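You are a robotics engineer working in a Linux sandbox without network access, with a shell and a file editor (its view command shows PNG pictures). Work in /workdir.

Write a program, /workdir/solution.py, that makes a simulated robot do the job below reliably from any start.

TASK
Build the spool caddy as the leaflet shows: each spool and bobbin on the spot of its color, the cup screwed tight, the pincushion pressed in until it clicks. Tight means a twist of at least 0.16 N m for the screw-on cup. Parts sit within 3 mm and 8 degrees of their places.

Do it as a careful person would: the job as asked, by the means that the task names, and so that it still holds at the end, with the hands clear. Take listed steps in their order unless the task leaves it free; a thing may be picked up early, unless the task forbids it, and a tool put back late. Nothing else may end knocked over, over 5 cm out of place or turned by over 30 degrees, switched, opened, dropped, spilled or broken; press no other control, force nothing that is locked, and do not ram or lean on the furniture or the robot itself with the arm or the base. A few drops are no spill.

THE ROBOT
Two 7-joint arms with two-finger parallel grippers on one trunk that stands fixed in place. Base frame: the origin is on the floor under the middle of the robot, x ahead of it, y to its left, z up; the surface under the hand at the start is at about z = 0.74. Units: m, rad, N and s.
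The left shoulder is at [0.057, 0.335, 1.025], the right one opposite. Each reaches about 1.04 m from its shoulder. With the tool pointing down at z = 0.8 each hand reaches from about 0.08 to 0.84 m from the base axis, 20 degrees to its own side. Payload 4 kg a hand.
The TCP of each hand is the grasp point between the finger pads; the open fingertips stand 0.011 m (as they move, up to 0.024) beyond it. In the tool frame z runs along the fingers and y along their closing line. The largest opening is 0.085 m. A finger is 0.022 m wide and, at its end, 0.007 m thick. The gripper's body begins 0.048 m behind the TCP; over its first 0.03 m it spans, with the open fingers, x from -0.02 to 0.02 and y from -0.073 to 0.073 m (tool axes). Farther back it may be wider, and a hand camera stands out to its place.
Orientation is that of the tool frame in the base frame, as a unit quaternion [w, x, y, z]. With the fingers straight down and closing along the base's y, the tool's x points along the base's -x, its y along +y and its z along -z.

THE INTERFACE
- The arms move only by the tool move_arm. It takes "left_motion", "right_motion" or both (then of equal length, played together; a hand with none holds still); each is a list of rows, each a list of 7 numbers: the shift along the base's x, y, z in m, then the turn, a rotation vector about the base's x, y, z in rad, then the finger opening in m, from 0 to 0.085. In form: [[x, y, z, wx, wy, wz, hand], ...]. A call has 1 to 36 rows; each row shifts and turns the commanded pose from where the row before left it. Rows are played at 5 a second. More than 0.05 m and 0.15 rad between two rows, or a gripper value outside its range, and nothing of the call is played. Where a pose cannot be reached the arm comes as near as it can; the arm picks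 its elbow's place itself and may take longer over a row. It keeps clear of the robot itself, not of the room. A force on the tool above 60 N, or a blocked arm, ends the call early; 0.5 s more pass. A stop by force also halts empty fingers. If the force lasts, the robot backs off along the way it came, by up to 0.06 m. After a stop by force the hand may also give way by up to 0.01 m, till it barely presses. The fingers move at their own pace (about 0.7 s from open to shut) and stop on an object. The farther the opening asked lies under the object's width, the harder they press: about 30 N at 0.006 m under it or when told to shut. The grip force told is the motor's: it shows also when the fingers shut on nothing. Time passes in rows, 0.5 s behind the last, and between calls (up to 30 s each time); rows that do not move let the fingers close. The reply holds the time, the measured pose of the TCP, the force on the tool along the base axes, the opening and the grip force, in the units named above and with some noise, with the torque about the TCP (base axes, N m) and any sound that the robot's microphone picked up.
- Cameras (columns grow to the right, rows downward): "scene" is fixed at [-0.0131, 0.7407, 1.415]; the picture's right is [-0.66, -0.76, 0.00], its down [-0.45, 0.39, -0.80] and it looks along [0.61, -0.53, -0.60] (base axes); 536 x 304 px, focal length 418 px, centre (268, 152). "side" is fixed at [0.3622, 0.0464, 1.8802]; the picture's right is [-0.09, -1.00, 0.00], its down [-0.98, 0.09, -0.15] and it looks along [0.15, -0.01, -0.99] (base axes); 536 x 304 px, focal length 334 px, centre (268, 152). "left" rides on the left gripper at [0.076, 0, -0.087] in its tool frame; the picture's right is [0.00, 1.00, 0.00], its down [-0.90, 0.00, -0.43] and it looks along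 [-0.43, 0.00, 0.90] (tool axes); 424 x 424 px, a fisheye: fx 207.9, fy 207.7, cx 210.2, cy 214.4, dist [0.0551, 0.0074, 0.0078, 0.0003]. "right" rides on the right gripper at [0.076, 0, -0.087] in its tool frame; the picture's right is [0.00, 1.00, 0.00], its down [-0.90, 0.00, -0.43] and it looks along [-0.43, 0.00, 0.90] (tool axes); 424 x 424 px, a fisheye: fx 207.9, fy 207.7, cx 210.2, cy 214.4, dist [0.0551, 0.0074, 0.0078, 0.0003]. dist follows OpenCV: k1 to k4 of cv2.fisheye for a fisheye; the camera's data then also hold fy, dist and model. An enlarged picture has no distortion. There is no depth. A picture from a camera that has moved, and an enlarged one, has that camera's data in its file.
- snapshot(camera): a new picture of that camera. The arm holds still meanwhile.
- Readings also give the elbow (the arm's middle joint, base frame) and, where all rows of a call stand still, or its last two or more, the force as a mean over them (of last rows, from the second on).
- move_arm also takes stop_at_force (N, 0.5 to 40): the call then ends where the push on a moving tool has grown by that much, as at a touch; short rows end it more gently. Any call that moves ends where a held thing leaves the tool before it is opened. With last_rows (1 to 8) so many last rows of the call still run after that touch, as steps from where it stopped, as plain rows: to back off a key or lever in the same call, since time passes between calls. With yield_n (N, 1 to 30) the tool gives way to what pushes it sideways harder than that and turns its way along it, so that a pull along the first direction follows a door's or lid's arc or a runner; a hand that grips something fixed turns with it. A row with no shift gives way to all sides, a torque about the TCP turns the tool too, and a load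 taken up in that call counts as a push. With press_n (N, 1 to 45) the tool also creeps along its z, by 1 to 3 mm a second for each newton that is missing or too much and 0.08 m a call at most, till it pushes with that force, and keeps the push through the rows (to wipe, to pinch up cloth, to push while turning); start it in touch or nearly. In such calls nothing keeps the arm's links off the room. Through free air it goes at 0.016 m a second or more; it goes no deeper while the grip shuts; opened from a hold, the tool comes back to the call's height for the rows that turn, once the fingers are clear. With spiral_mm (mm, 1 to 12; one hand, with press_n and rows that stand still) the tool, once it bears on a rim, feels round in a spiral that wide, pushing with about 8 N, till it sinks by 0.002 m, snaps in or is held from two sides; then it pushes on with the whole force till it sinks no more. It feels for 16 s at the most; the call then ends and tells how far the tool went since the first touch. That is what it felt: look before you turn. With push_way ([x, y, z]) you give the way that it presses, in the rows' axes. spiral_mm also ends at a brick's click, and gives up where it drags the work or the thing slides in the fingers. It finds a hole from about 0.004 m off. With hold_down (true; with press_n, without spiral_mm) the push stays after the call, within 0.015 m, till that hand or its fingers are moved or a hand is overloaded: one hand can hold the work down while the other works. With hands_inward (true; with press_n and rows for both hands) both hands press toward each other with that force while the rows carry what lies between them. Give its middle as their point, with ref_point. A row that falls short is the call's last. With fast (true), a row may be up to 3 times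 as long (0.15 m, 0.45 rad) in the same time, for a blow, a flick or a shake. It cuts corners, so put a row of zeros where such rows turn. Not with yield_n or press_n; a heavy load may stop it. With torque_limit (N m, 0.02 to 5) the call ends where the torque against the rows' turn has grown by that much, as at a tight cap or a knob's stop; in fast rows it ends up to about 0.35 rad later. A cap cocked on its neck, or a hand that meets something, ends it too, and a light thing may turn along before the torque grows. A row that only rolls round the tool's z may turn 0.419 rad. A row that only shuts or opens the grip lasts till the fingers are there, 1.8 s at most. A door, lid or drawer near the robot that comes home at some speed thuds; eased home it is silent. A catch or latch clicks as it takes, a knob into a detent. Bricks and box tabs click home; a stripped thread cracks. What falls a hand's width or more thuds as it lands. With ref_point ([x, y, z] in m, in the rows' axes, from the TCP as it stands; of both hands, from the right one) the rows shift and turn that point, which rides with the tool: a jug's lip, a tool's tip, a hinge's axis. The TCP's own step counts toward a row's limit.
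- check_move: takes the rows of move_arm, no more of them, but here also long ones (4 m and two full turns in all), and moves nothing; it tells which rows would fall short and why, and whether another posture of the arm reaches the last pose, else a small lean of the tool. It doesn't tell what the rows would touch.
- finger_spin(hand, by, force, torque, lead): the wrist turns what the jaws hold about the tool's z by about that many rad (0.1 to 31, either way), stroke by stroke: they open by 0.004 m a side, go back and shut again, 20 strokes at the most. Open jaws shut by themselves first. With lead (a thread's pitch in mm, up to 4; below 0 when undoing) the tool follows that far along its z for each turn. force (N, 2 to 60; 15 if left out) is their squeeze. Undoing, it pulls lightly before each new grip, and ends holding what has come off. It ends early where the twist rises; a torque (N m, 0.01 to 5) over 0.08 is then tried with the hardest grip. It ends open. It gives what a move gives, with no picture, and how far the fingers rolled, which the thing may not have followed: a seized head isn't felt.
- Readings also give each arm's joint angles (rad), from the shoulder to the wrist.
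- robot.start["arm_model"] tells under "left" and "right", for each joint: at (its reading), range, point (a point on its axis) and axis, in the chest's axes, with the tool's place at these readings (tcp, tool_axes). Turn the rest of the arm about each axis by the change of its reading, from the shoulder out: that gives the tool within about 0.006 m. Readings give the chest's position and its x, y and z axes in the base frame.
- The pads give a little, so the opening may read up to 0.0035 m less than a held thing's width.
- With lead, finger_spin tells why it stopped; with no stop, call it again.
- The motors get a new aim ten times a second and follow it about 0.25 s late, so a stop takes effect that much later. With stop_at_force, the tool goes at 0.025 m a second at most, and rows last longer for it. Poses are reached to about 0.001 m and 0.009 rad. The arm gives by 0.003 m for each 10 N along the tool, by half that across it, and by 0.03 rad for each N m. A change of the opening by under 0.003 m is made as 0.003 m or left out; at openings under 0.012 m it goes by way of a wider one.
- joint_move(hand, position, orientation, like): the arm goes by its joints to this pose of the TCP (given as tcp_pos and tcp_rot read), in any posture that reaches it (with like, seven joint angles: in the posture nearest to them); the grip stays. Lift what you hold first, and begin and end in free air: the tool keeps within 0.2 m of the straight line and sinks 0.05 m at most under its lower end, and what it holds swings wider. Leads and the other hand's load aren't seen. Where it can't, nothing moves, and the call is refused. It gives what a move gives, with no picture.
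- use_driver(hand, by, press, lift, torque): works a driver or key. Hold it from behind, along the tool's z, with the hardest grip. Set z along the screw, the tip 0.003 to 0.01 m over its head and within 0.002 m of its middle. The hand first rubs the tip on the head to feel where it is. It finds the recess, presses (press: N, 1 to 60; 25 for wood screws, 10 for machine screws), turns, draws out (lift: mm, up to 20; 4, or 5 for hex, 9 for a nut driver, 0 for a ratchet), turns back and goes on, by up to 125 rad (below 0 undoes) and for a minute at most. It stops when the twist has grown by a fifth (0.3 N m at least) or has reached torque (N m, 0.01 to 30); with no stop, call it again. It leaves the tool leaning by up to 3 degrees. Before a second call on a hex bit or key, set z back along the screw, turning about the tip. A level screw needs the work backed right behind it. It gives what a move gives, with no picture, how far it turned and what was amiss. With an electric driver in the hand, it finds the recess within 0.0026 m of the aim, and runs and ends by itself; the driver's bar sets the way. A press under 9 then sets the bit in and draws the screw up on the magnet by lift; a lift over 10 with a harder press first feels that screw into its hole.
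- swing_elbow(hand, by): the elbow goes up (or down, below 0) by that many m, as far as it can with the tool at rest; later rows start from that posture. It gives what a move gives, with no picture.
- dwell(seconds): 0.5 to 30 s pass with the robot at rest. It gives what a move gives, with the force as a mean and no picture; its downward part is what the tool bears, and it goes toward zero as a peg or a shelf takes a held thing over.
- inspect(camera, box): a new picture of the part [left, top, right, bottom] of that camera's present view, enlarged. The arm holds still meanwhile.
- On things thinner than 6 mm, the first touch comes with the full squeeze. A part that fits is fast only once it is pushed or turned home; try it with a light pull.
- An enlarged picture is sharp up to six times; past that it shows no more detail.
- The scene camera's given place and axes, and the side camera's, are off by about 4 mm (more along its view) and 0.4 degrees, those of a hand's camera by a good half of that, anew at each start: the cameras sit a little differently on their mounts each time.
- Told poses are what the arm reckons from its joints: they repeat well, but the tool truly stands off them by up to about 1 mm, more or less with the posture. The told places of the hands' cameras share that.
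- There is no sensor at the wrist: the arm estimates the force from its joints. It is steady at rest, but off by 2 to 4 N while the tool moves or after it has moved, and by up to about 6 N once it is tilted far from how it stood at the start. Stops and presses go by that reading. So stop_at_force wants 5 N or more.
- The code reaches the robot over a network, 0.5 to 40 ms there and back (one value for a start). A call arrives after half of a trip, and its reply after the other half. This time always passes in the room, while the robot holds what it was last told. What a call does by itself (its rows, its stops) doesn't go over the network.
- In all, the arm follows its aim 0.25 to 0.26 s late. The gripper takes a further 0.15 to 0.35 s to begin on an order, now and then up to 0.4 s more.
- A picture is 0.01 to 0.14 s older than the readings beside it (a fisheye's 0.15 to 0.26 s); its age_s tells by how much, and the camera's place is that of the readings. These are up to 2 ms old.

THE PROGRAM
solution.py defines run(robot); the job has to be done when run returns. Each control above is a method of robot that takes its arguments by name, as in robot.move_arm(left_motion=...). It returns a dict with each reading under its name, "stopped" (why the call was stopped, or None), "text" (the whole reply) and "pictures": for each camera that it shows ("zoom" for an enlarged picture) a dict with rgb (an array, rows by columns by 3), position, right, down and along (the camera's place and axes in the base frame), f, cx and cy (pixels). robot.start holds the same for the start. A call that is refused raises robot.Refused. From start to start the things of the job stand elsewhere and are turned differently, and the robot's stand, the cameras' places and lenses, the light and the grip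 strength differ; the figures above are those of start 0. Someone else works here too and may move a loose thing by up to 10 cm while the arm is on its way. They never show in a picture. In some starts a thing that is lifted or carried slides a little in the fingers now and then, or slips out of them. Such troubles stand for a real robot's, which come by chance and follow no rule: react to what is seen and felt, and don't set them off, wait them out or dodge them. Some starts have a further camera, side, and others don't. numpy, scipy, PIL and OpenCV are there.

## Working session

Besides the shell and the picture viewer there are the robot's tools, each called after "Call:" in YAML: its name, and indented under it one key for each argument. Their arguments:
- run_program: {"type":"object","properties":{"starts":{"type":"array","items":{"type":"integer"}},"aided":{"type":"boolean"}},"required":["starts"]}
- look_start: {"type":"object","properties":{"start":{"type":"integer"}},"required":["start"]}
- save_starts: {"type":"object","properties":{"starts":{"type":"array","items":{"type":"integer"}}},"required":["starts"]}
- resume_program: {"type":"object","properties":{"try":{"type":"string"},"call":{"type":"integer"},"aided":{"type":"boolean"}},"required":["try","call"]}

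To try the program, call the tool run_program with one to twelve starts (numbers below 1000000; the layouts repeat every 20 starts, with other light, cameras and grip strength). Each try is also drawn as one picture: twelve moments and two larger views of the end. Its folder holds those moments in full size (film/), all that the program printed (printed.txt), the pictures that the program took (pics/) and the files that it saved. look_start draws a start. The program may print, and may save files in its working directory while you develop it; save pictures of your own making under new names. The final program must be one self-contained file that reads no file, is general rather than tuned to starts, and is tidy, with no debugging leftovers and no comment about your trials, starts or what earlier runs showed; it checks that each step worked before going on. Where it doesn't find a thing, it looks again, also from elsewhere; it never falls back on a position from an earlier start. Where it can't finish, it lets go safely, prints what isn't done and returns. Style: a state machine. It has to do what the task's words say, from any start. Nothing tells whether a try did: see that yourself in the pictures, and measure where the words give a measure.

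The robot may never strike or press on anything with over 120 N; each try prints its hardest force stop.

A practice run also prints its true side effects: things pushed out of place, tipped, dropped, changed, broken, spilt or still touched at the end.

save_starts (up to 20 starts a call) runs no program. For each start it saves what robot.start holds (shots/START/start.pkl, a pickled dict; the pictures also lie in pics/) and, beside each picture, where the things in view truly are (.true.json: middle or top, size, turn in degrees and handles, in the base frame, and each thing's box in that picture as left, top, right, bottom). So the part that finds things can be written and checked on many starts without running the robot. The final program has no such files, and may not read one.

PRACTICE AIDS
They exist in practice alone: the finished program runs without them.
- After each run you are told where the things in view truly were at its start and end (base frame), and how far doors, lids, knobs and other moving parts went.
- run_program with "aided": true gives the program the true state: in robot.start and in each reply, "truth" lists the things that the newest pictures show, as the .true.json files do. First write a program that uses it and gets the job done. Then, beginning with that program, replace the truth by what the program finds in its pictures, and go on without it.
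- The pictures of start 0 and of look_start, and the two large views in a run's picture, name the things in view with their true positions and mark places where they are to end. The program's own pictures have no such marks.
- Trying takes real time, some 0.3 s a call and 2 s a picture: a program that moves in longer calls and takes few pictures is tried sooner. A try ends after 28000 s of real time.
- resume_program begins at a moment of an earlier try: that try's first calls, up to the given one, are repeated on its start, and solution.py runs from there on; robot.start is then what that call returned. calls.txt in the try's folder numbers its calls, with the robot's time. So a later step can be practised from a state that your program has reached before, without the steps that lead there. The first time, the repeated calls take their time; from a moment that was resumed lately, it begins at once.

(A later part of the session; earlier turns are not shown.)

```bash
cd /workdir && cat src/d_a_shape.py src/d_hand.py src/e_plan.py dev/rec.py dev/data.py
```

```text
def hand_balls(opening):
    """The hand as balls (x, y, z, radius) in the tool frame."""
    half, tip = opening / 2 / MM, fingertip(opening) / MM
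    finger = [(x, half + 3.2, tip - 4.5, 4.5) for x in (-7, 0, 7)]
    finger += [(x, half + 6.5, tip - back, 7) for x in (-5, 5) for back in (16, 28)]
    for share in (0, 0.5, 1):
        finger.append((0, (1 - share) * (half + 14) + share * 60, (1 - share) * (tip - 46) - share * 75, 14))
        finger += [(x, (1 - share) * (half + 7) + share * 14, (1 - share) * (tip - 46) - share * 62, 7)
                   for x in (-13, 13)]
    body = [(0, 0, -78, 30), (0, 0, -135, 44), (0, 0, -215, 50), (0, 0, -300, 56), (-42, 0, -98, 21),
            (80, 0, -97, 22), (55, -24, -149, 27), (55, 24, -149, 27)]
    return np.array(finger + [(x, -y, z, r) for x, y, z, r in finger] + body) * MM


class Hand:
    """One arm with its gripper and its camera."""

    UPPER_ARM, FOREARM, WRIST_TO_TCP = 0.4208, 0.3143, 0.3095
    CAMERA_AT = np.array([0.076, 0.0, -0.087])

    def __init__(self, robot, name, readings):
        self.robot, self.name, self.readings = robot, name, readings
        self.side = 1 if name == "left" else -1
        self.shoulder = np.array([0.06, 0.33 * self.side, readings["chest position"][2]])
        self.opening = 0.085
        self.mount = np.zeros(6)
        self.lens = robot.start["pictures"][name]
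        self.lens_axes = self.tool_axes().T @ camera_axes(self.lens)
        self.pose, self.axes = self.measured(), self.tool_axes()

    def read(self, what):
        return np.array(self.readings[f"{self.name}_{what}"], float)

    def tool_axes(self):
        w, x, y, z = self.read("tcp_rot")
        return Rotation.from_quat([x, y, z, w]).as_matrix()

    def measured(self):
        """The pose as read, with the heading counted along the wrist's range of turning."""
        at, axes = self.read("tcp_pos"), self.tool_axes()
        forearm = at - self.WRIST_TO_TCP * axes[:, 2] - self.read("elbow")
        rough = math.atan2(forearm[1], forearm[0]) - self.side * self.read("joint angles")[6]
        heading = rough + wrap(math.atan2(axes[0, 1], -axes[1, 1]) - rough)
        return np.array([*at, heading, math.atan2(axes[2, 0], -axes[2, 2])])

    def bearing(self, place):
        return math.atan2(place[1] - self.shoulder[1], place[0] - self.shoulder[0])

    def elbow_and_wrist(self, poses):
        """Both from the shoulder, with the elbow as high as it goes."""
        wrist = poses[..., :3] - self.WRIST_TO_TCP * frames(poses)[..., 2] - self.shoulder
        span, way = np.linalg.norm(wrist, axis=-1, keepdims=True), unit(wrist)
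        along = (self.UPPER_ARM ** 2 - self.FOREARM ** 2 + span ** 2) / (2 * span)
        rise = np.sqrt(np.maximum(self.UPPER_ARM ** 2 - along ** 2, 0))
        return way * along + unit(UP - way * way[..., 2:]) * rise, wrist

    def ease(self, poses):
        """Room left to the nearest joint limit or singular posture: below 0 a pose is not used."""
        axes = frames(poses)
        elbow, wrist = self.elbow_and_wrist(poses)
        span, forearm = np.linalg.norm(wrist, axis=-1), unit(wrist - elbow)
        hinge = unit(np.cross(axes[..., 2], forearm))
        bend = np.arccos(np.clip(dot(forearm, axes[..., 2]), -1, 1))
        twist = np.arccos(np.clip(dot(hinge, unit(np.cross(wrist, UP))), -1, 1))
        roll = np.arccos(np.clip(dot(hinge, axes[..., 1]), -1, 1))
        return np.min([(0.718 - span) * 10, (span - 0.28) * 10, bend - 0.35, 1.9 - bend,
                       1.4 - twist, 2.6 - roll], axis=0)

    def call(self, control, **arguments):
        reply = getattr(self.robot, control)(**arguments)
        self.readings.update(reply)
        return reply

    def move(self, *waypoints, opening=None, step=0.045, rest=1, **stops):
        """Goes through the waypoints in straight lines; returns why it was stopped, or None."""
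        if opening is not None:
            self.opening = float(np.clip(opening, 0, 0.085))
        path = [self.pose]
        for goal in waypoints:
            way = goal - path[-1]
            count = max(np.linalg.norm(way[:3]) / step, np.linalg.norm(way[3:]) / 0.14, 1)
            path.extend(np.linspace(path[-1], goal, math.ceil(count) + 1)[1:])
        path = np.array(path + [path[-1]] * rest)
        axes = frames(path)
        axes[0] = self.axes
        turns = Rotation.from_matrix(axes[1:] @ axes[:-1].transpose(0, 2, 1)).as_rotvec()
        rows = [[*shift, *spin, self.opening] for shift, spin
                in zip(np.diff(path[:, :3], axis=0).tolist(), turns.tolist())]
        for first in range(0, len(rows), 36):
            reply = self.call("move_arm", **{f"{self.name}_motion": rows[first:first + 36]}, **stops)
            if reply["stopped"]:
                self.pose, self.axes = self.measured(), self.tool_axes()
                return reply["stopped"]
        self.pose, self.axes = path[-1], axes[-1]
        return None

    def go(self, *waypoints, **options):
        """A move through free air, which has to arrive."""
        stopped = self.move(*waypoints, **options)
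        if stopped:
            raise Trouble(f"the {self.name} arm was stopped: {stopped}")
        off = self.measured() - self.pose
        if np.linalg.norm(off[:3]) > 1.3 * MM or np.linalg.norm(off[3:]) > 0.012:
            self.pose, self.axes = self.measured(), self.tool_axes()
        else:
            self.pose = self.pose + 0.3 * np.array([*off[:3], 0, 0])
        if np.linalg.norm(off[:3]) > 20 * MM or np.linalg.norm(off[3:]) > 0.1:
            raise Trouble(f"the {self.name} arm fell short of its pose")

    def raise_elbow(self):
        missing = self.shoulder[2] + self.elbow_and_wrist(self.pose)[0][2] - self.read("elbow")[2]
        if missing > 0.02:
            self.call("swing_elbow", hand=self.name, by=float(missing))

    def look(self):
        return View(self.robot.snapshot(camera=self.name)["pictures"][self.name], self.mount)

    def expected_view(self):
        """The camera as it stands now, without taking a picture."""
        axes = self.tool_axes()
        right, down, along = (axes @ self.lens_axes).T
        position = self.read("tcp_pos") + axes @ self.CAMERA_AT
        return View({**self.lens, "position": position, "right": right, "down": down, "along": along},
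                    self.mount)

    def zoom(self, points):
        """An enlarged picture that holds these points."""
        pixels = self.expected_view().project(points)
        size = self.lens["rgb"].shape[0]
        half = int(np.clip(np.ptp(pixels, axis=0).max() / 2 + 8, size / 12, size / 2))
        u, v = np.clip((pixels.min(0) + pixels.max(0)) / 2, half, size - half).astype(int).tolist()
        reply = self.robot.inspect(camera=self.name, box=[u - half, v - half, u + half, v + half])
        return View(reply["pictures"]["zoom"], self.mount)


# ---------------------------------------------------------------- keeping clear and choosing grips

TILTS = (0.0, 0.12, 0.25, 0.4, 0.55, 0.7, 0.85, -0.2, -0.4)
HEADINGS = np.linspace(-2.55, 2.55, 35)
TRAVEL_GAP, WORK_GAP, MAY_BE_MOVED = 20 * MM, 3 * MM, 0.1


def posts(thing):
    """The thing as upright posts (x, y, radius, top) that stand on the table."""
    kind = thing.kind
    if kind is LEAFLET:
        spread = grid(np.linspace(0.1, 1, 7), np.linspace(-0.198, 0.198, 17))
        own = np.column_stack([spread[:, :1] * LEAFLET_SLOPE + spread[:, 1:] * [0, 1, 0] + 0.025 * UP,
                               np.full(len(spread), 0.02)])
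    elif kind is RACK:
        own = np.array([(x, 0, RACK.height * MM, 0.028) for x in np.linspace(-0.07, 0.07, 7)])
    elif kind is BASE:
        own = np.array([(0, 0, k.height * MM, k.radius * MM) for k in (BASE, ROD)])
    elif kind is DECK:
        own = np.array([(0, 0, DECK_PLATE, DECK.radius * MM), (0, 0, DECK.height * MM, DECK.grip_width / 2 * MM)]
                       + [(*(middle + DECK_PIN * UP), 2.5 * MM) for middle, _ in spots(DECK)])
    else:
        own = np.array([(0, 0, height * MM, kind.radius * MM) for height in np.linspace(0, kind.height, 4)])
    at = thing.point(own[:, :3])
    return np.column_stack([at[:, :2], own[:, 3], at[:, 2] + own[:, 3] * math.hypot(*thing.axis[:2])])


def load_balls(thing):
    """A held thing as balls, from its place in the tool frame."""
    kind = thing.kind
    size = min(kind.radius, kind.height / 2) * MM
    rims = [ring(kind.radius * MM - size, height, 1 if size == kind.radius * MM else 10)
            for height in np.linspace(size / 2, kind.height * MM - size, 3)]
    centres = thing.point(np.concatenate(rims))
    return np.column_stack([centres, np.full(len(centres), size)])


def ball_gaps(poses, balls, obstacles):
    """Level and upright distances from each ball's centre to each obstacle, for each pose."""
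    centres = poses[..., None, :3] + balls[:, :3] @ frames(poses).swapaxes(-1, -2)
    apart = np.linalg.norm(centres[..., None, :2] - obstacles[:, :2], axis=-1) - obstacles[:, 2]
    return np.maximum(apart, 0), centres[..., None, 2] - obstacles[:, 3]


def clearance(poses, balls, obstacles):
    apart, above = ball_gaps(poses, balls, obstacles)
    return (np.hypot(apart, np.maximum(above, 0)) - balls[:, 3:]).min((-1, -2))


def clear_height(poses, balls, obstacles, gap=TRAVEL_GAP):
    """The lowest height of the TCP at which each pose keeps this gap to everything."""
    apart, above = ball_gaps(poses, balls, np.vstack([obstacles, [0, 0, 9, TABLE]]))
    room = (balls[:, 3:] + gap) ** 2 - apart ** 2
    return poses[..., 2] + np.where(room > 0, np.sqrt(np.abs(room)) - above, -1).max((-1, -2))


def at_height(poses, height):
    raised = np.array(poses, float)
    raised[..., 2] = height
    return raised


def grip_poses(kind, foot, headings, tilt):
    """The hand on an upright part. A tilted hand takes it with the low corners of its pads."""
    poses = np.zeros(np.shape(headings) + (5,))
    poses[..., 3], poses[..., 4] = headings, tilt
    axes, corner = frames(poses), np.clip(16 * tilt, -7, 7) * MM
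    height = kind.tips_at * MM + (11 * MM - abs(corner)) * abs(math.sin(tilt))
    poses[..., :3] = foot + height * UP + corner * axes[..., 0] - fingertip(kind.grip_width * MM) * axes[..., 2]
    return poses


def in_tool_frame(thing, position, axes):
    return thing.moved(-position, axes.T, position)


def stand_off(poses, kind):
    """Poses drawn back so far that the camera looks past the fingers and what they hold."""
    back = np.array(poses, float)
    back[..., :3] -= level(back[..., 3]) * (kind.radius + 35) * MM
    return back


def open_to(kind):
    """The opening with which the fingers go round a part."""
    return (kind.grip_width + (10 if kind in (PIN, DECK, BOBBIN) else 14)) * MM


def pose_costs(hand, poses, kind, foot, obstacles):
    """How awkward each pose on a part is, with the way down to it; infinite where it won't do."""
    costs = np.full(len(poses), np.inf)
    usable = hand.ease(poses) > 0
    poses, balls = poses[usable], hand_balls(open_to(kind))
    if not len(poses):
        return costs
    near = obstacles[np.linalg.norm(obstacles[:, :2] - foot[:2], axis=1) < 0.35]
    near = np.vstack([near, [*foot[:2], kind.radius * MM, foot[2] + kind.height * MM]])
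    gap = clearance(poses, balls, np.vstack([near[:-1][near[:-1, 3] > foot[2] + 2 * MM], [9, 9, 0, 0]]))
    gap[clear_height(poses, balls, near[:-1], MM) > poses[:, 2]] = 0
    ease = hand.ease(poses)
    for hover in (poses, stand_off(poses, kind)):
        height = np.maximum(clear_height(hover, balls, near), poses[:, 2] + 0.085)
        ease = np.minimum(ease, hand.ease(at_height(hover, height)))
    costs[usable] = np.where((ease > 0) & (gap > WORK_GAP),
                             ramp(ease, 0.7, 0) ** 2 + 3 * ramp(gap, 18 * MM, 0) ** 2 + 1.2 * np.abs(poses[:, 4])
                             + 0.03 * np.abs(poses[:, 3] - hand.bearing(foot)), np.inf)
    return costs


def crossing(start, goal, balls, obstacles):
    """The poses of the lowest straight way over everything between two poses."""
    way = goal - start
    line = np.linspace(start, goal, int(np.linalg.norm(way[:2]) / 0.015 + np.linalg.norm(way[3:]) / 0.15) + 2)
    needed = clear_height(line, balls, obstacles)
    if (line[:, 2] >= needed).all():
        return line
    return at_height(line, np.linspace(max(start[2], needed.max()), max(goal[2], needed.max()), len(line)))


@dataclass
class Plan:
    hand: "Hand"
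    pick: np.ndarray
    put: np.ndarray
    cost: float


def plan_transfer(hands, thing, foot, obstacles, yaw=None):
    """The least awkward way for one hand to take the thing to this place, or None."""
    kind, options = thing.kind, []
    for hand in hands:
        for tilt in TILTS:
            picks = grip_poses(kind, thing.foot, hand.bearing(thing.foot) + HEADINGS, tilt)
            puts = grip_poses(kind, foot, hand.bearing(foot) + HEADINGS, tilt)
            pick_costs = pose_costs(hand, picks, kind, thing.foot, obstacles)
            if np.isinf(pick_costs).all():
                continue
            turns = puts[:, 3] - picks[:, 3:4]
            costs = pick_costs[:, None] + pose_costs(hand, puts, kind, foot, obstacles) + 0.03 * np.abs(turns)
            if yaw is not None:
                costs += 0.8 * np.abs(wrap(thing.yaw + turns - yaw))
            i, j = np.unravel_index(np.argmin(costs), costs.shape)
            options.append(Plan(hand, picks[i], puts[j], costs[i, j]))
    for plan in sorted(options, key=lambda option: option.cost):
        if np.isfinite(plan.cost):
            load = load_balls(in_tool_frame(thing, plan.pick[:3], frames(plan.pick)))
            way = crossing(plan.pick, stand_off(plan.put, kind), np.vstack([hand_balls(open_to(kind)), load]), obstacles)
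            if plan.hand.ease(way).min() > -0.05:
                return plan
    return None


def plan_strokes(hands, kind, foot, obstacles):
    """The hand and the longest run of its poses round a part on the rod, by rising heading."""
    runs = []
    for hand in hands:
        for tilt in TILTS:
            poses = grip_poses(kind, foot, hand.bearing(foot) + HEADINGS, tilt)
            costs = pose_costs(hand, poses, kind, foot, obstacles)
            edges = np.flatnonzero(np.diff(np.concatenate([[0], costs < 1.9 + 1.2 * abs(tilt), [0]])))
            runs += [(min(last - first, 24) - 8 * costs[first:last].min(), hand, poses[first:last])
                     for first, last in edges.reshape(-1, 2) if last - first > 3]
    if not runs:
        raise Trouble(f"there is no room to turn the {kind.name}")
    return max(runs, key=lambda run: run[0])[1:]


import pickle, time, traceback
LOG = open('log.txt', 'w')
def say(*a): print(*a, file=LOG, flush=True)
class Rec:
    def __init__(s, r):
        s._r = r; s.start = r.start; s.Refused = r.Refused; s.log = [('start', {}, r.start)]
    def __getattr__(s, name):
        f = getattr(s._r, name)
        def call(**k):
            r = f(**k); s.log.append((name, k, r))
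            if 'left_tcp_pos' in r:
                h = k.get('hand') or ('left' if 'left_motion' in k else 'right')
                ex = {a: b for a, b in k.items() if 'motion' not in a and a != 'hand'}
                say(f"  #{len(s.log)-1} {name} {h[0]} n={len(k.get(h+'_motion',[]))} {ex or ''} t={r['time']} p{r[h+'_tcp_pos']} F{r[h+'_contact_force']} Tz{r[h+'_wrist_torque'][2]} op{r[h+'_opening']} g{r[h+'_grip_force']} q{np.round(r[h+'_joint angles'],2).tolist()} {r['stopped'] or ''} {r.get('heard') or ''}")
            else: say(f"  #{len(s.log)-1} {name} {k}")
            return r
        return call
    def save(s):
        out=[]
        for n,k,r in s.log:
            r=dict(r); pics={}
            for c,p in r.get('pictures',{}).items():
                p=dict(p); p['png']=cv2.imencode('.png',p.pop('rgb'))[1]; pics[c]=p
            r['pictures']=pics; out.append((n,k,r))
        pickle.dump(out, open('log.pkl', 'wb'))
import pickle,glob,cv2,numpy as np,sys,types
def load(path):
    L=pickle.load(open(path+'/log.pkl','rb'))
    for n,k,r in L:
        for c,p in r['pictures'].items():
            p['rgb']=cv2.imdecode(p.pop('png'),cv2.IMREAD_UNCHANGED)
    return L
def survey_dir(i): return f'/workdir/runs/{"011" if i<10 else "012"}_start{i}'
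def truth(L):
    T={}
    for n,k,r in L:
        for t in r.get('truth') or []: T[(t['name'],tuple(t['centre']))]=t
    return list(T.values())
def module(*parts):
    m=types.ModuleType('S'); sys.modules['S']=m
    for f in sorted(glob.glob('/workdir/src/*.py')):
        if not parts or f.split('/')[-1][0] in parts: exec(compile(open(f).read(),f,'exec'),m.__dict__)
    return m
def sheet(ims,out,cols,scale=1):
    h=max(i.shape[0] for i in ims); w=max(i.shape[1] for i in ims); rows=-(-len(ims)//cols)
    W=np.zeros((rows*h,cols*w,3),'u1')
    for k,i in enumerate(ims): W[k//cols*h:k//cols*h+i.shape[0],k%cols*w:k%cols*w+i.shape[1]]=i
    if scale!=1: W=cv2.resize(W,None,fx=scale,fy=scale,interpolation=cv2.INTER_AREA)
    cv2.imwrite(out,W[...,::-1])
```

View /workdir/start0/pics/000_scene.png

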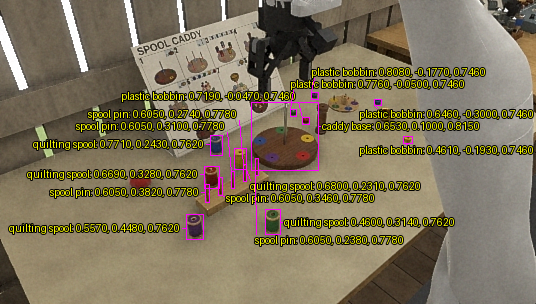

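```bash
cd /workdir && cat tmp/p1.py tmp/d2.py dev/e7.py; cat dev/e4.py dev/e5.py dev/e6.py; ls runs/007_start0 runs/007_start0/pics | head -60; ls start0/pics
```

```text
import sys,time; sys.path.insert(0,'dev'); sys.path.insert(0,'tmp')
from d2 import *
import pickle
out={}
for i in map(int,sys.argv[1:]):
    P=pics(i)
    things=[S.Thing(S.LEAFLET),S.Thing(S.BASE),S.Thing(S.DECK),S.Thing(S.RACK),S.Thing(S.CUSHION,'red'),S.Thing(S.CUP,'yellow'),S.Thing(S.COLUMN,'walnut')]+[S.Thing(k,c) for k in(S.SPOOL,S.BOBBIN) for c in S.COLOURS]
    miss=S.find_all(things,P); T=truth(load(survey_dir(i)))
    err=max(min(np.hypot(*(t.foot[:2]-x['centre'][:2])) for x in T if t.kind.name==x['name'].split()[-1]) for t in things[7:])
    print(i,miss,round(err,4),round(min(t.score for t in things),2))
    pickle.dump([(t.kind.name,t.colour,t.foot,t.yaw) for t in things],open(f'tmp/map{i}.pkl','wb'))
import sys,time; sys.path.insert(0,'dev')
from data import *
S=module('a','b','c','d'); np.set_printoptions(precision=2,suppress=True,linewidth=200)
from scipy.spatial.transform import Rotation as Rot
def pics(i):
    L=load(survey_dir(i)); V=[]; last=L[0][2]
    for n,k,r in L:
        if 'left_tcp_pos' in r: last=r
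        if n=='snapshot':
            h=k['camera']; q=last[h+'_tcp_rot']; R=Rot.from_quat([*q[1:],q[0]]).as_matrix(); B=S.hand_balls(0.085)[:-7]
            V.append((h,S.View(r['pictures'][h],np.zeros(6)),np.column_stack([last[h+'_tcp_pos']+B[:,:3]@R.T,B[:,3]])))
    tint={h:S.table_tint([v for g,v,b in V if g==h]) for h in('left','right')}
    return [S.Painted(v,tint[h]) for h,v,b in V]
col=dict(red=(255,0,0),yellow=(255,255,0),green=(0,255,0),blue=(0,80,255),purple=(200,0,255),walnut=(140,70,20),wood=(0,200,200),paper=(255,255,255),table=(40,40,40))
def show(p):
    o=sum(p.paint[k][...,None]*np.array(col[k]) for k in col); o[~p.open]=(60,0,60); return np.clip(o,0,255).astype('u1')
if __name__=='__main__':
    ims=[]
    for i,c,half in [(1,(0.544,0.418,0.76),22),(12,(0.463,0.152,0.76),22),(6,(0.426,-0.061,0.746),22),(5,(0.555,0.26,0.76),55),(3,(0.393,0.061,0.76),22)]:
        for p in pics(i):
            u,v=p.view.project(np.array(c))
            for im in (p.view.rgb,show(p)):
                ims.append(cv2.resize(cv2.getRectSubPix(im,(2*half,2*half),(float(u),float(v))),(140,140),interpolation=cv2.INTER_NEAREST) if 0<u<424 and 0<v<424 else np.zeros((140,140,3),'u1'))
    sheet(ims,'tmp/a.png',12)
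def run(robot):
    robot=Rec(robot); rd=dict(robot.start)
    H=[Hand(robot,n,rd) for n in('left','right')]
    try:
        base=[t for t in robot.start['truth'] if t['name']=='caddy base'][0]['centre']
        for h in H:
            s=h.side; say(h.name,h.pose)
            h.go(np.array([h.pose[0],h.pose[1],1.08,*h.pose[3:]]),np.array([0.42,s*0.45,1.08,0,0.25]),rest=2); h.look()
        for h in H:
            s=h.side
            h.go(np.array([0.52,s*0.10,1.08,0,0.3]),rest=2); h.look()
            if s==1:
                h.go(np.array([0.60,0.10,1.1,0,0.9]),rest=2)
                h.zoom(np.array([[base[0]+0.2,base[1]-0.22,0.76],[base[0]+0.2,base[1]+0.22,0.76],[base[0]+0.33,base[1],1.0]]))
            h.go(np.array([0.72,s*0.38,1.08,0,0.3]),rest=2); h.look()
            for box in ([0,40,212,252],[212,40,424,252]): robot.inspect(camera=h.name,box=box)
            h.go(np.array([0.42,s*0.45,1.08,0,0.25]))
    finally: robot.save()
def run(robot):
    x=Y(robot); L,Rr='left','right'; pi=math.pi
    B=np.array([0.6529,0.0996]); spot=lambda i:B+0.0688*np.array([math.cos(3.150+i*2*pi/5),math.sin(3.150+i*2*pi/5)])
    say([tip(w) for w in (0,0.03,0.06,0.085)])
    # pin
    x.go(L,[0.605,0.238,0.88],pose_R(-pi/2-0.3),op=0.02)
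    x.go(L,[0.605,0.238,0.816],step=0.02); x.go(L,op=0.0,hold=3,tag='shut')
    x.go(L,[0.605,0.238,0.85],step=0.01,tag='lift'); x.look(L,[0.605,0.238,0.815])
    x.go(L,[0.605,0.238,0.89])
    x.go(L,[*spot(0),0.89],pose_R(pi)); x.go(L,[*spot(0),0.836],hold=2); x.look(L,[*spot(0),0.79],50)
    x.go(L,[*spot(0),0.80],step=0.004,stop_at_force=10,tag='insert'); x.look(L,[*spot(0),0.79],50); x.truth(['pin'])
    x.go(L,press_n=25,hold=6,tag='press'); x.look(L,[*spot(0),0.79],50); x.truth(['pin','base'])
    x.go(L,op=0.02,hold=2); x.go(L,[*spot(0),0.89]); x.look(L,[*spot(0),0.79],50); x.truth(['pin'])
    # spool
    x.go(L,[0.6,0.25,0.92]); x.go(L,[0.669,0.328,0.86],pose_R(-pi/2),op=0.05)
    x.go(L,[0.669,0.328,0.784],step=0.02); x.go(L,op=0.0,hold=3,tag='shut')
    x.go(L,[0.669,0.328,0.92],tag='lift'); x.go(L,[*spot(0),0.92],pose_R(pi)); x.go(L,[*spot(0),0.865],hold=2); x.look(L,[*spot(0),0.835],50)
    x.go(L,[*spot(0),0.80],step=0.005,stop_at_force=8,tag='insert'); x.look(L,[*spot(0),0.79],50); x.truth(['spool'])
    x.go(L,op=0.05,hold=2); x.go(L,[*spot(0),0.95]); x.look(L,[*spot(0),0.79],50); x.truth(['spool'])
    # column
    x.go(L,[0.62,-0.04,0.93],pose_R(-pi/2-0.6),op=0.055); x.go(L,[0.6525,-0.0434,0.88]);  x.go(L,[0.6525,-0.0434,0.833],step=0.02); x.go(L,op=0.0,hold=3,tag='shut')
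    x.go(L,[0.63,-0.03,0.93],tag='lift'); x.go(L,[0.60,0.03,0.99]); x.look(Rr,[0.60,0.03,0.93],35)
    x.go(L,[*B,0.99]); x.go(L,[*B,0.986],hold=2); x.look(L,[*B,0.935],60)
    x.go(L,[*B,0.85],step=0.005,stop_at_force=8,tag='insert'); x.look(L,[*B,0.85],60); x.truth(['col'])
    x.go(L,op=0.055,hold=2); x.go(L,[*B,0.95]); x.look(L,[*B,0.85],60); x.truth(['col','base'])
    x.go(L,[0.5,0.3,1.0])
    # deck
    D=np.array([0.7118,-0.2111])
    x.go(Rr,[0.6,-0.2,0.95],pose_R(pi/2)); x.go(Rr,[*D,0.85],pose_R(0.3,0.25),op=0.036); 
    x.go(Rr,[*D,0.779],step=0.02); x.go(Rr,op=0.0,hold=3,tag='shut'); x.go(Rr,[*D,0.94]); x.look(Rr,[*D,0.915],100)
    x.go(Rr,[*B,0.94],pose_R(0.6,0.25));  x.go(Rr,[*B,0.932],hold=2); x.look(L,[*B,0.9],35); x.look(Rr,[*B,0.92],35)
    x.go(Rr,[*B,0.88],step=0.005,stop_at_force=8,tag='insert'); x.look(L,[*B,0.88],35); x.truth(['deck'])
    x.go(Rr,op=0.036,hold=2); x.go(Rr,[*B,0.95]); x.look(Rr,[*B,0.86],70); x.truth(['deck','base'])
    # cup by way of the table
    C=np.array([0.567,-0.2363]); Q=np.array([0.50,0.0])
    x.go(Rr,[*C,0.95],pose_R(0.3),op=0.07); x.go(Rr,[*C,0.773],step=0.02); x.go(Rr,op=0.0,hold=3,tag='shut'); x.go(Rr,[*C,0.85]); x.look(Rr,[*C,0.835],70); x.truth(['cup'])
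    x.go(Rr,[*Q,0.85]); x.go(Rr,[*Q,0.7735],step=0.02); x.go(Rr,op=0.07,hold=2); x.go(Rr,[*Q,0.95]); x.go(Rr,[0.5,-0.25,0.95])
    x.go(L,[*Q,0.95],pose_R(-0.6),op=0.07); x.go(L,[*Q,0.82],hold=2); x.look(L,[*Q,0.755],70); x.truth(['cup']); x.go(L,[*Q,0.773],step=0.02); x.go(L,op=0.0,hold=3,tag='shut'); x.go(L,[*Q,0.94])
    x.go(L,[*B,0.94]); x.go(L,[*B,0.926],hold=2); x.look(L,[*B,0.9],70); x.look(Rr,[*B,0.9],35)
    x.go(L,[*B,0.90],step=0.003,stop_at_force=6,tag='insert'); x.look(Rr,[*B,0.9],35); x.truth(['cup'])
    for i in range(3):
        r=x.call('finger_spin',hand=L,by=20,force=20,torque=0.25,lead=1.25); x.sync(L); x.rep(L,r,'spin'); x.look(Rr,[*B,0.9],35); x.truth(['cup','base','deck'])
    x.save()
def run(robot):
    say(list(robot.start))
    robot.start['pictures']={c:robot.snapshot(camera=c)['pictures'][c] for c in ('left','right','scene','side')}
    x=Y(robot); L,Rr='left','right'; pi=math.pi
    B=np.array([0.6529,0.0996])
    x.go(Rr,[0.5,-0.25,0.95],pose_R(0.3));x.go(Rr,[0.55,-0.15,0.95],pose_R(-pi/2-0.3)); x.go(Rr,[0.58,-0.07,0.88],pose_R(-pi/2-0.4,-0.7),hold=2)
    x.look(Rr,[*B,0.89],35); x.truth(['cup','deck','col'])
    x.go(L,[*B,0.911],pose_R(-0.6)); x.go(L,op=0.0,hold=3,tag='shut')
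    for i in range(4):
        x.go(L,R=rv([0,0,-0.1])@x.cmd[L][1],tag='twist',hold=1); say(x.last['left_tcp_rot']); 
    x.look(Rr,[*B,0.89],35); x.truth(['cup','base'])
    x.go(L,op=0.07,hold=2,tag='open'); x.sync(L); x.go(L,[*B,0.98]); x.look(Rr,[*B,0.89],35)
    x.go(L,[0.70,0.45,0.95],pose_R(0.2,0)); x.go(L,[0.72,0.48,0.86],pose_R(0.2,0),hold=2); x.snap(L); x.look(L,[0.78,0.48,0.76],70); x.truth(['cush'])
    x.go(L,[0.70,0.45,0.95],pose_R(2.0,0)); x.go(L,[0.72,0.43,0.83],pose_R(pi+0.8,-0.6),hold=2);  x.look(L,[0.78,0.48,0.76],70); x.truth(['cush'])
    x.save()
def run(robot):
    robot.start['pictures']={c:robot.snapshot(camera=c)['pictures'][c] for c in ('left','right')}
    x=Y(robot); L,Rr='left','right'; pi=math.pi
    B=np.array([0.6531,0.1003]); C=np.array([0.7729,0.4633])
    x.go(L,[0.72,0.45,0.9],pose_R(2.0,0)); x.go(L,[*C,0.86],pose_R(0.2,0.15),op=0.08); x.go(L,[*C,0.771],step=0.02); x.go(L,op=0,hold=3,tag='shut')
    x.go(L,[0.70,0.4,0.97]); x.look(L,[0.70,0.4,0.96],70); x.go(L,[*B,0.97],pose_R(-0.5,0.15)); x.go(L,[*B,0.942],hold=2); x.look(Rr,[*B,0.91],35)
    x.go(L,[*B,0.92],step=0.003,stop_at_force=8,tag='insert'); x.look(Rr,[*B,0.91],35)
    x.go(L,op=0.08,hold=2);x.look(Rr,[*B,0.91],35); x.go(L,[*B,0.99]); x.go(L,[*B,0.975],pose_R(-0.5,0),op=0.0,hold=3)
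    x.go(L,[*B,0.95],step=0.003,stop_at_force=8,tag='touch'); x.look(Rr,[*B,0.91],35)
    for i in range(12):
        r=x.go(L,d=[0,0,-0.0015],tag='push',hold=1)
        if r['left_contact_force'][2]>45 or r['stopped']: break
    x.look(Rr,[*B,0.91],35)
    x.go(L,[*B,1.0]); x.look(Rr,[*B,0.91],35); x.look(L,[*B,0.91],50)
    x.save()
runs/007_start0:
calls.txt
film
film.png
log.pkl
log.txt
pics
printed.txt
solution.py

runs/007_start0/pics:
000_left.json
000_left.png
000_right.json
000_right.png
000_scene.json
000_scene.png
000_side.json
000_side.png
006_zoom.json
006_zoom.png
011_zoom.json
011_zoom.png
013_zoom.json
013_zoom.png
015_zoom.json
015_zoom.png
019_zoom.json
019_zoom.png
029_zoom.json
029_zoom.png
031_zoom.json
031_zoom.png
035_zoom.json
035_zoom.png
043_zoom.json
043_zoom.png
047_zoom.json
047_zoom.png
050_zoom.json
050_zoom.png
053_zoom.json
053_zoom.png
062_zoom.json
062_zoom.png
066_zoom.json
066_zoom.png
067_zoom.json
067_zoom.png
069_zoom.json
069_zoom.png
073_zoom.json
073_zoom.png
079_zoom.json
079_zoom.png
090_zoom.json
090_zoom.png
097_zoom.json
097_zoom.png
098_zoom.json
000_left.json
000_left.png
000_right.json
000_right.png
000_scene.json
000_scene.png
000_side.json
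000_side.png
```

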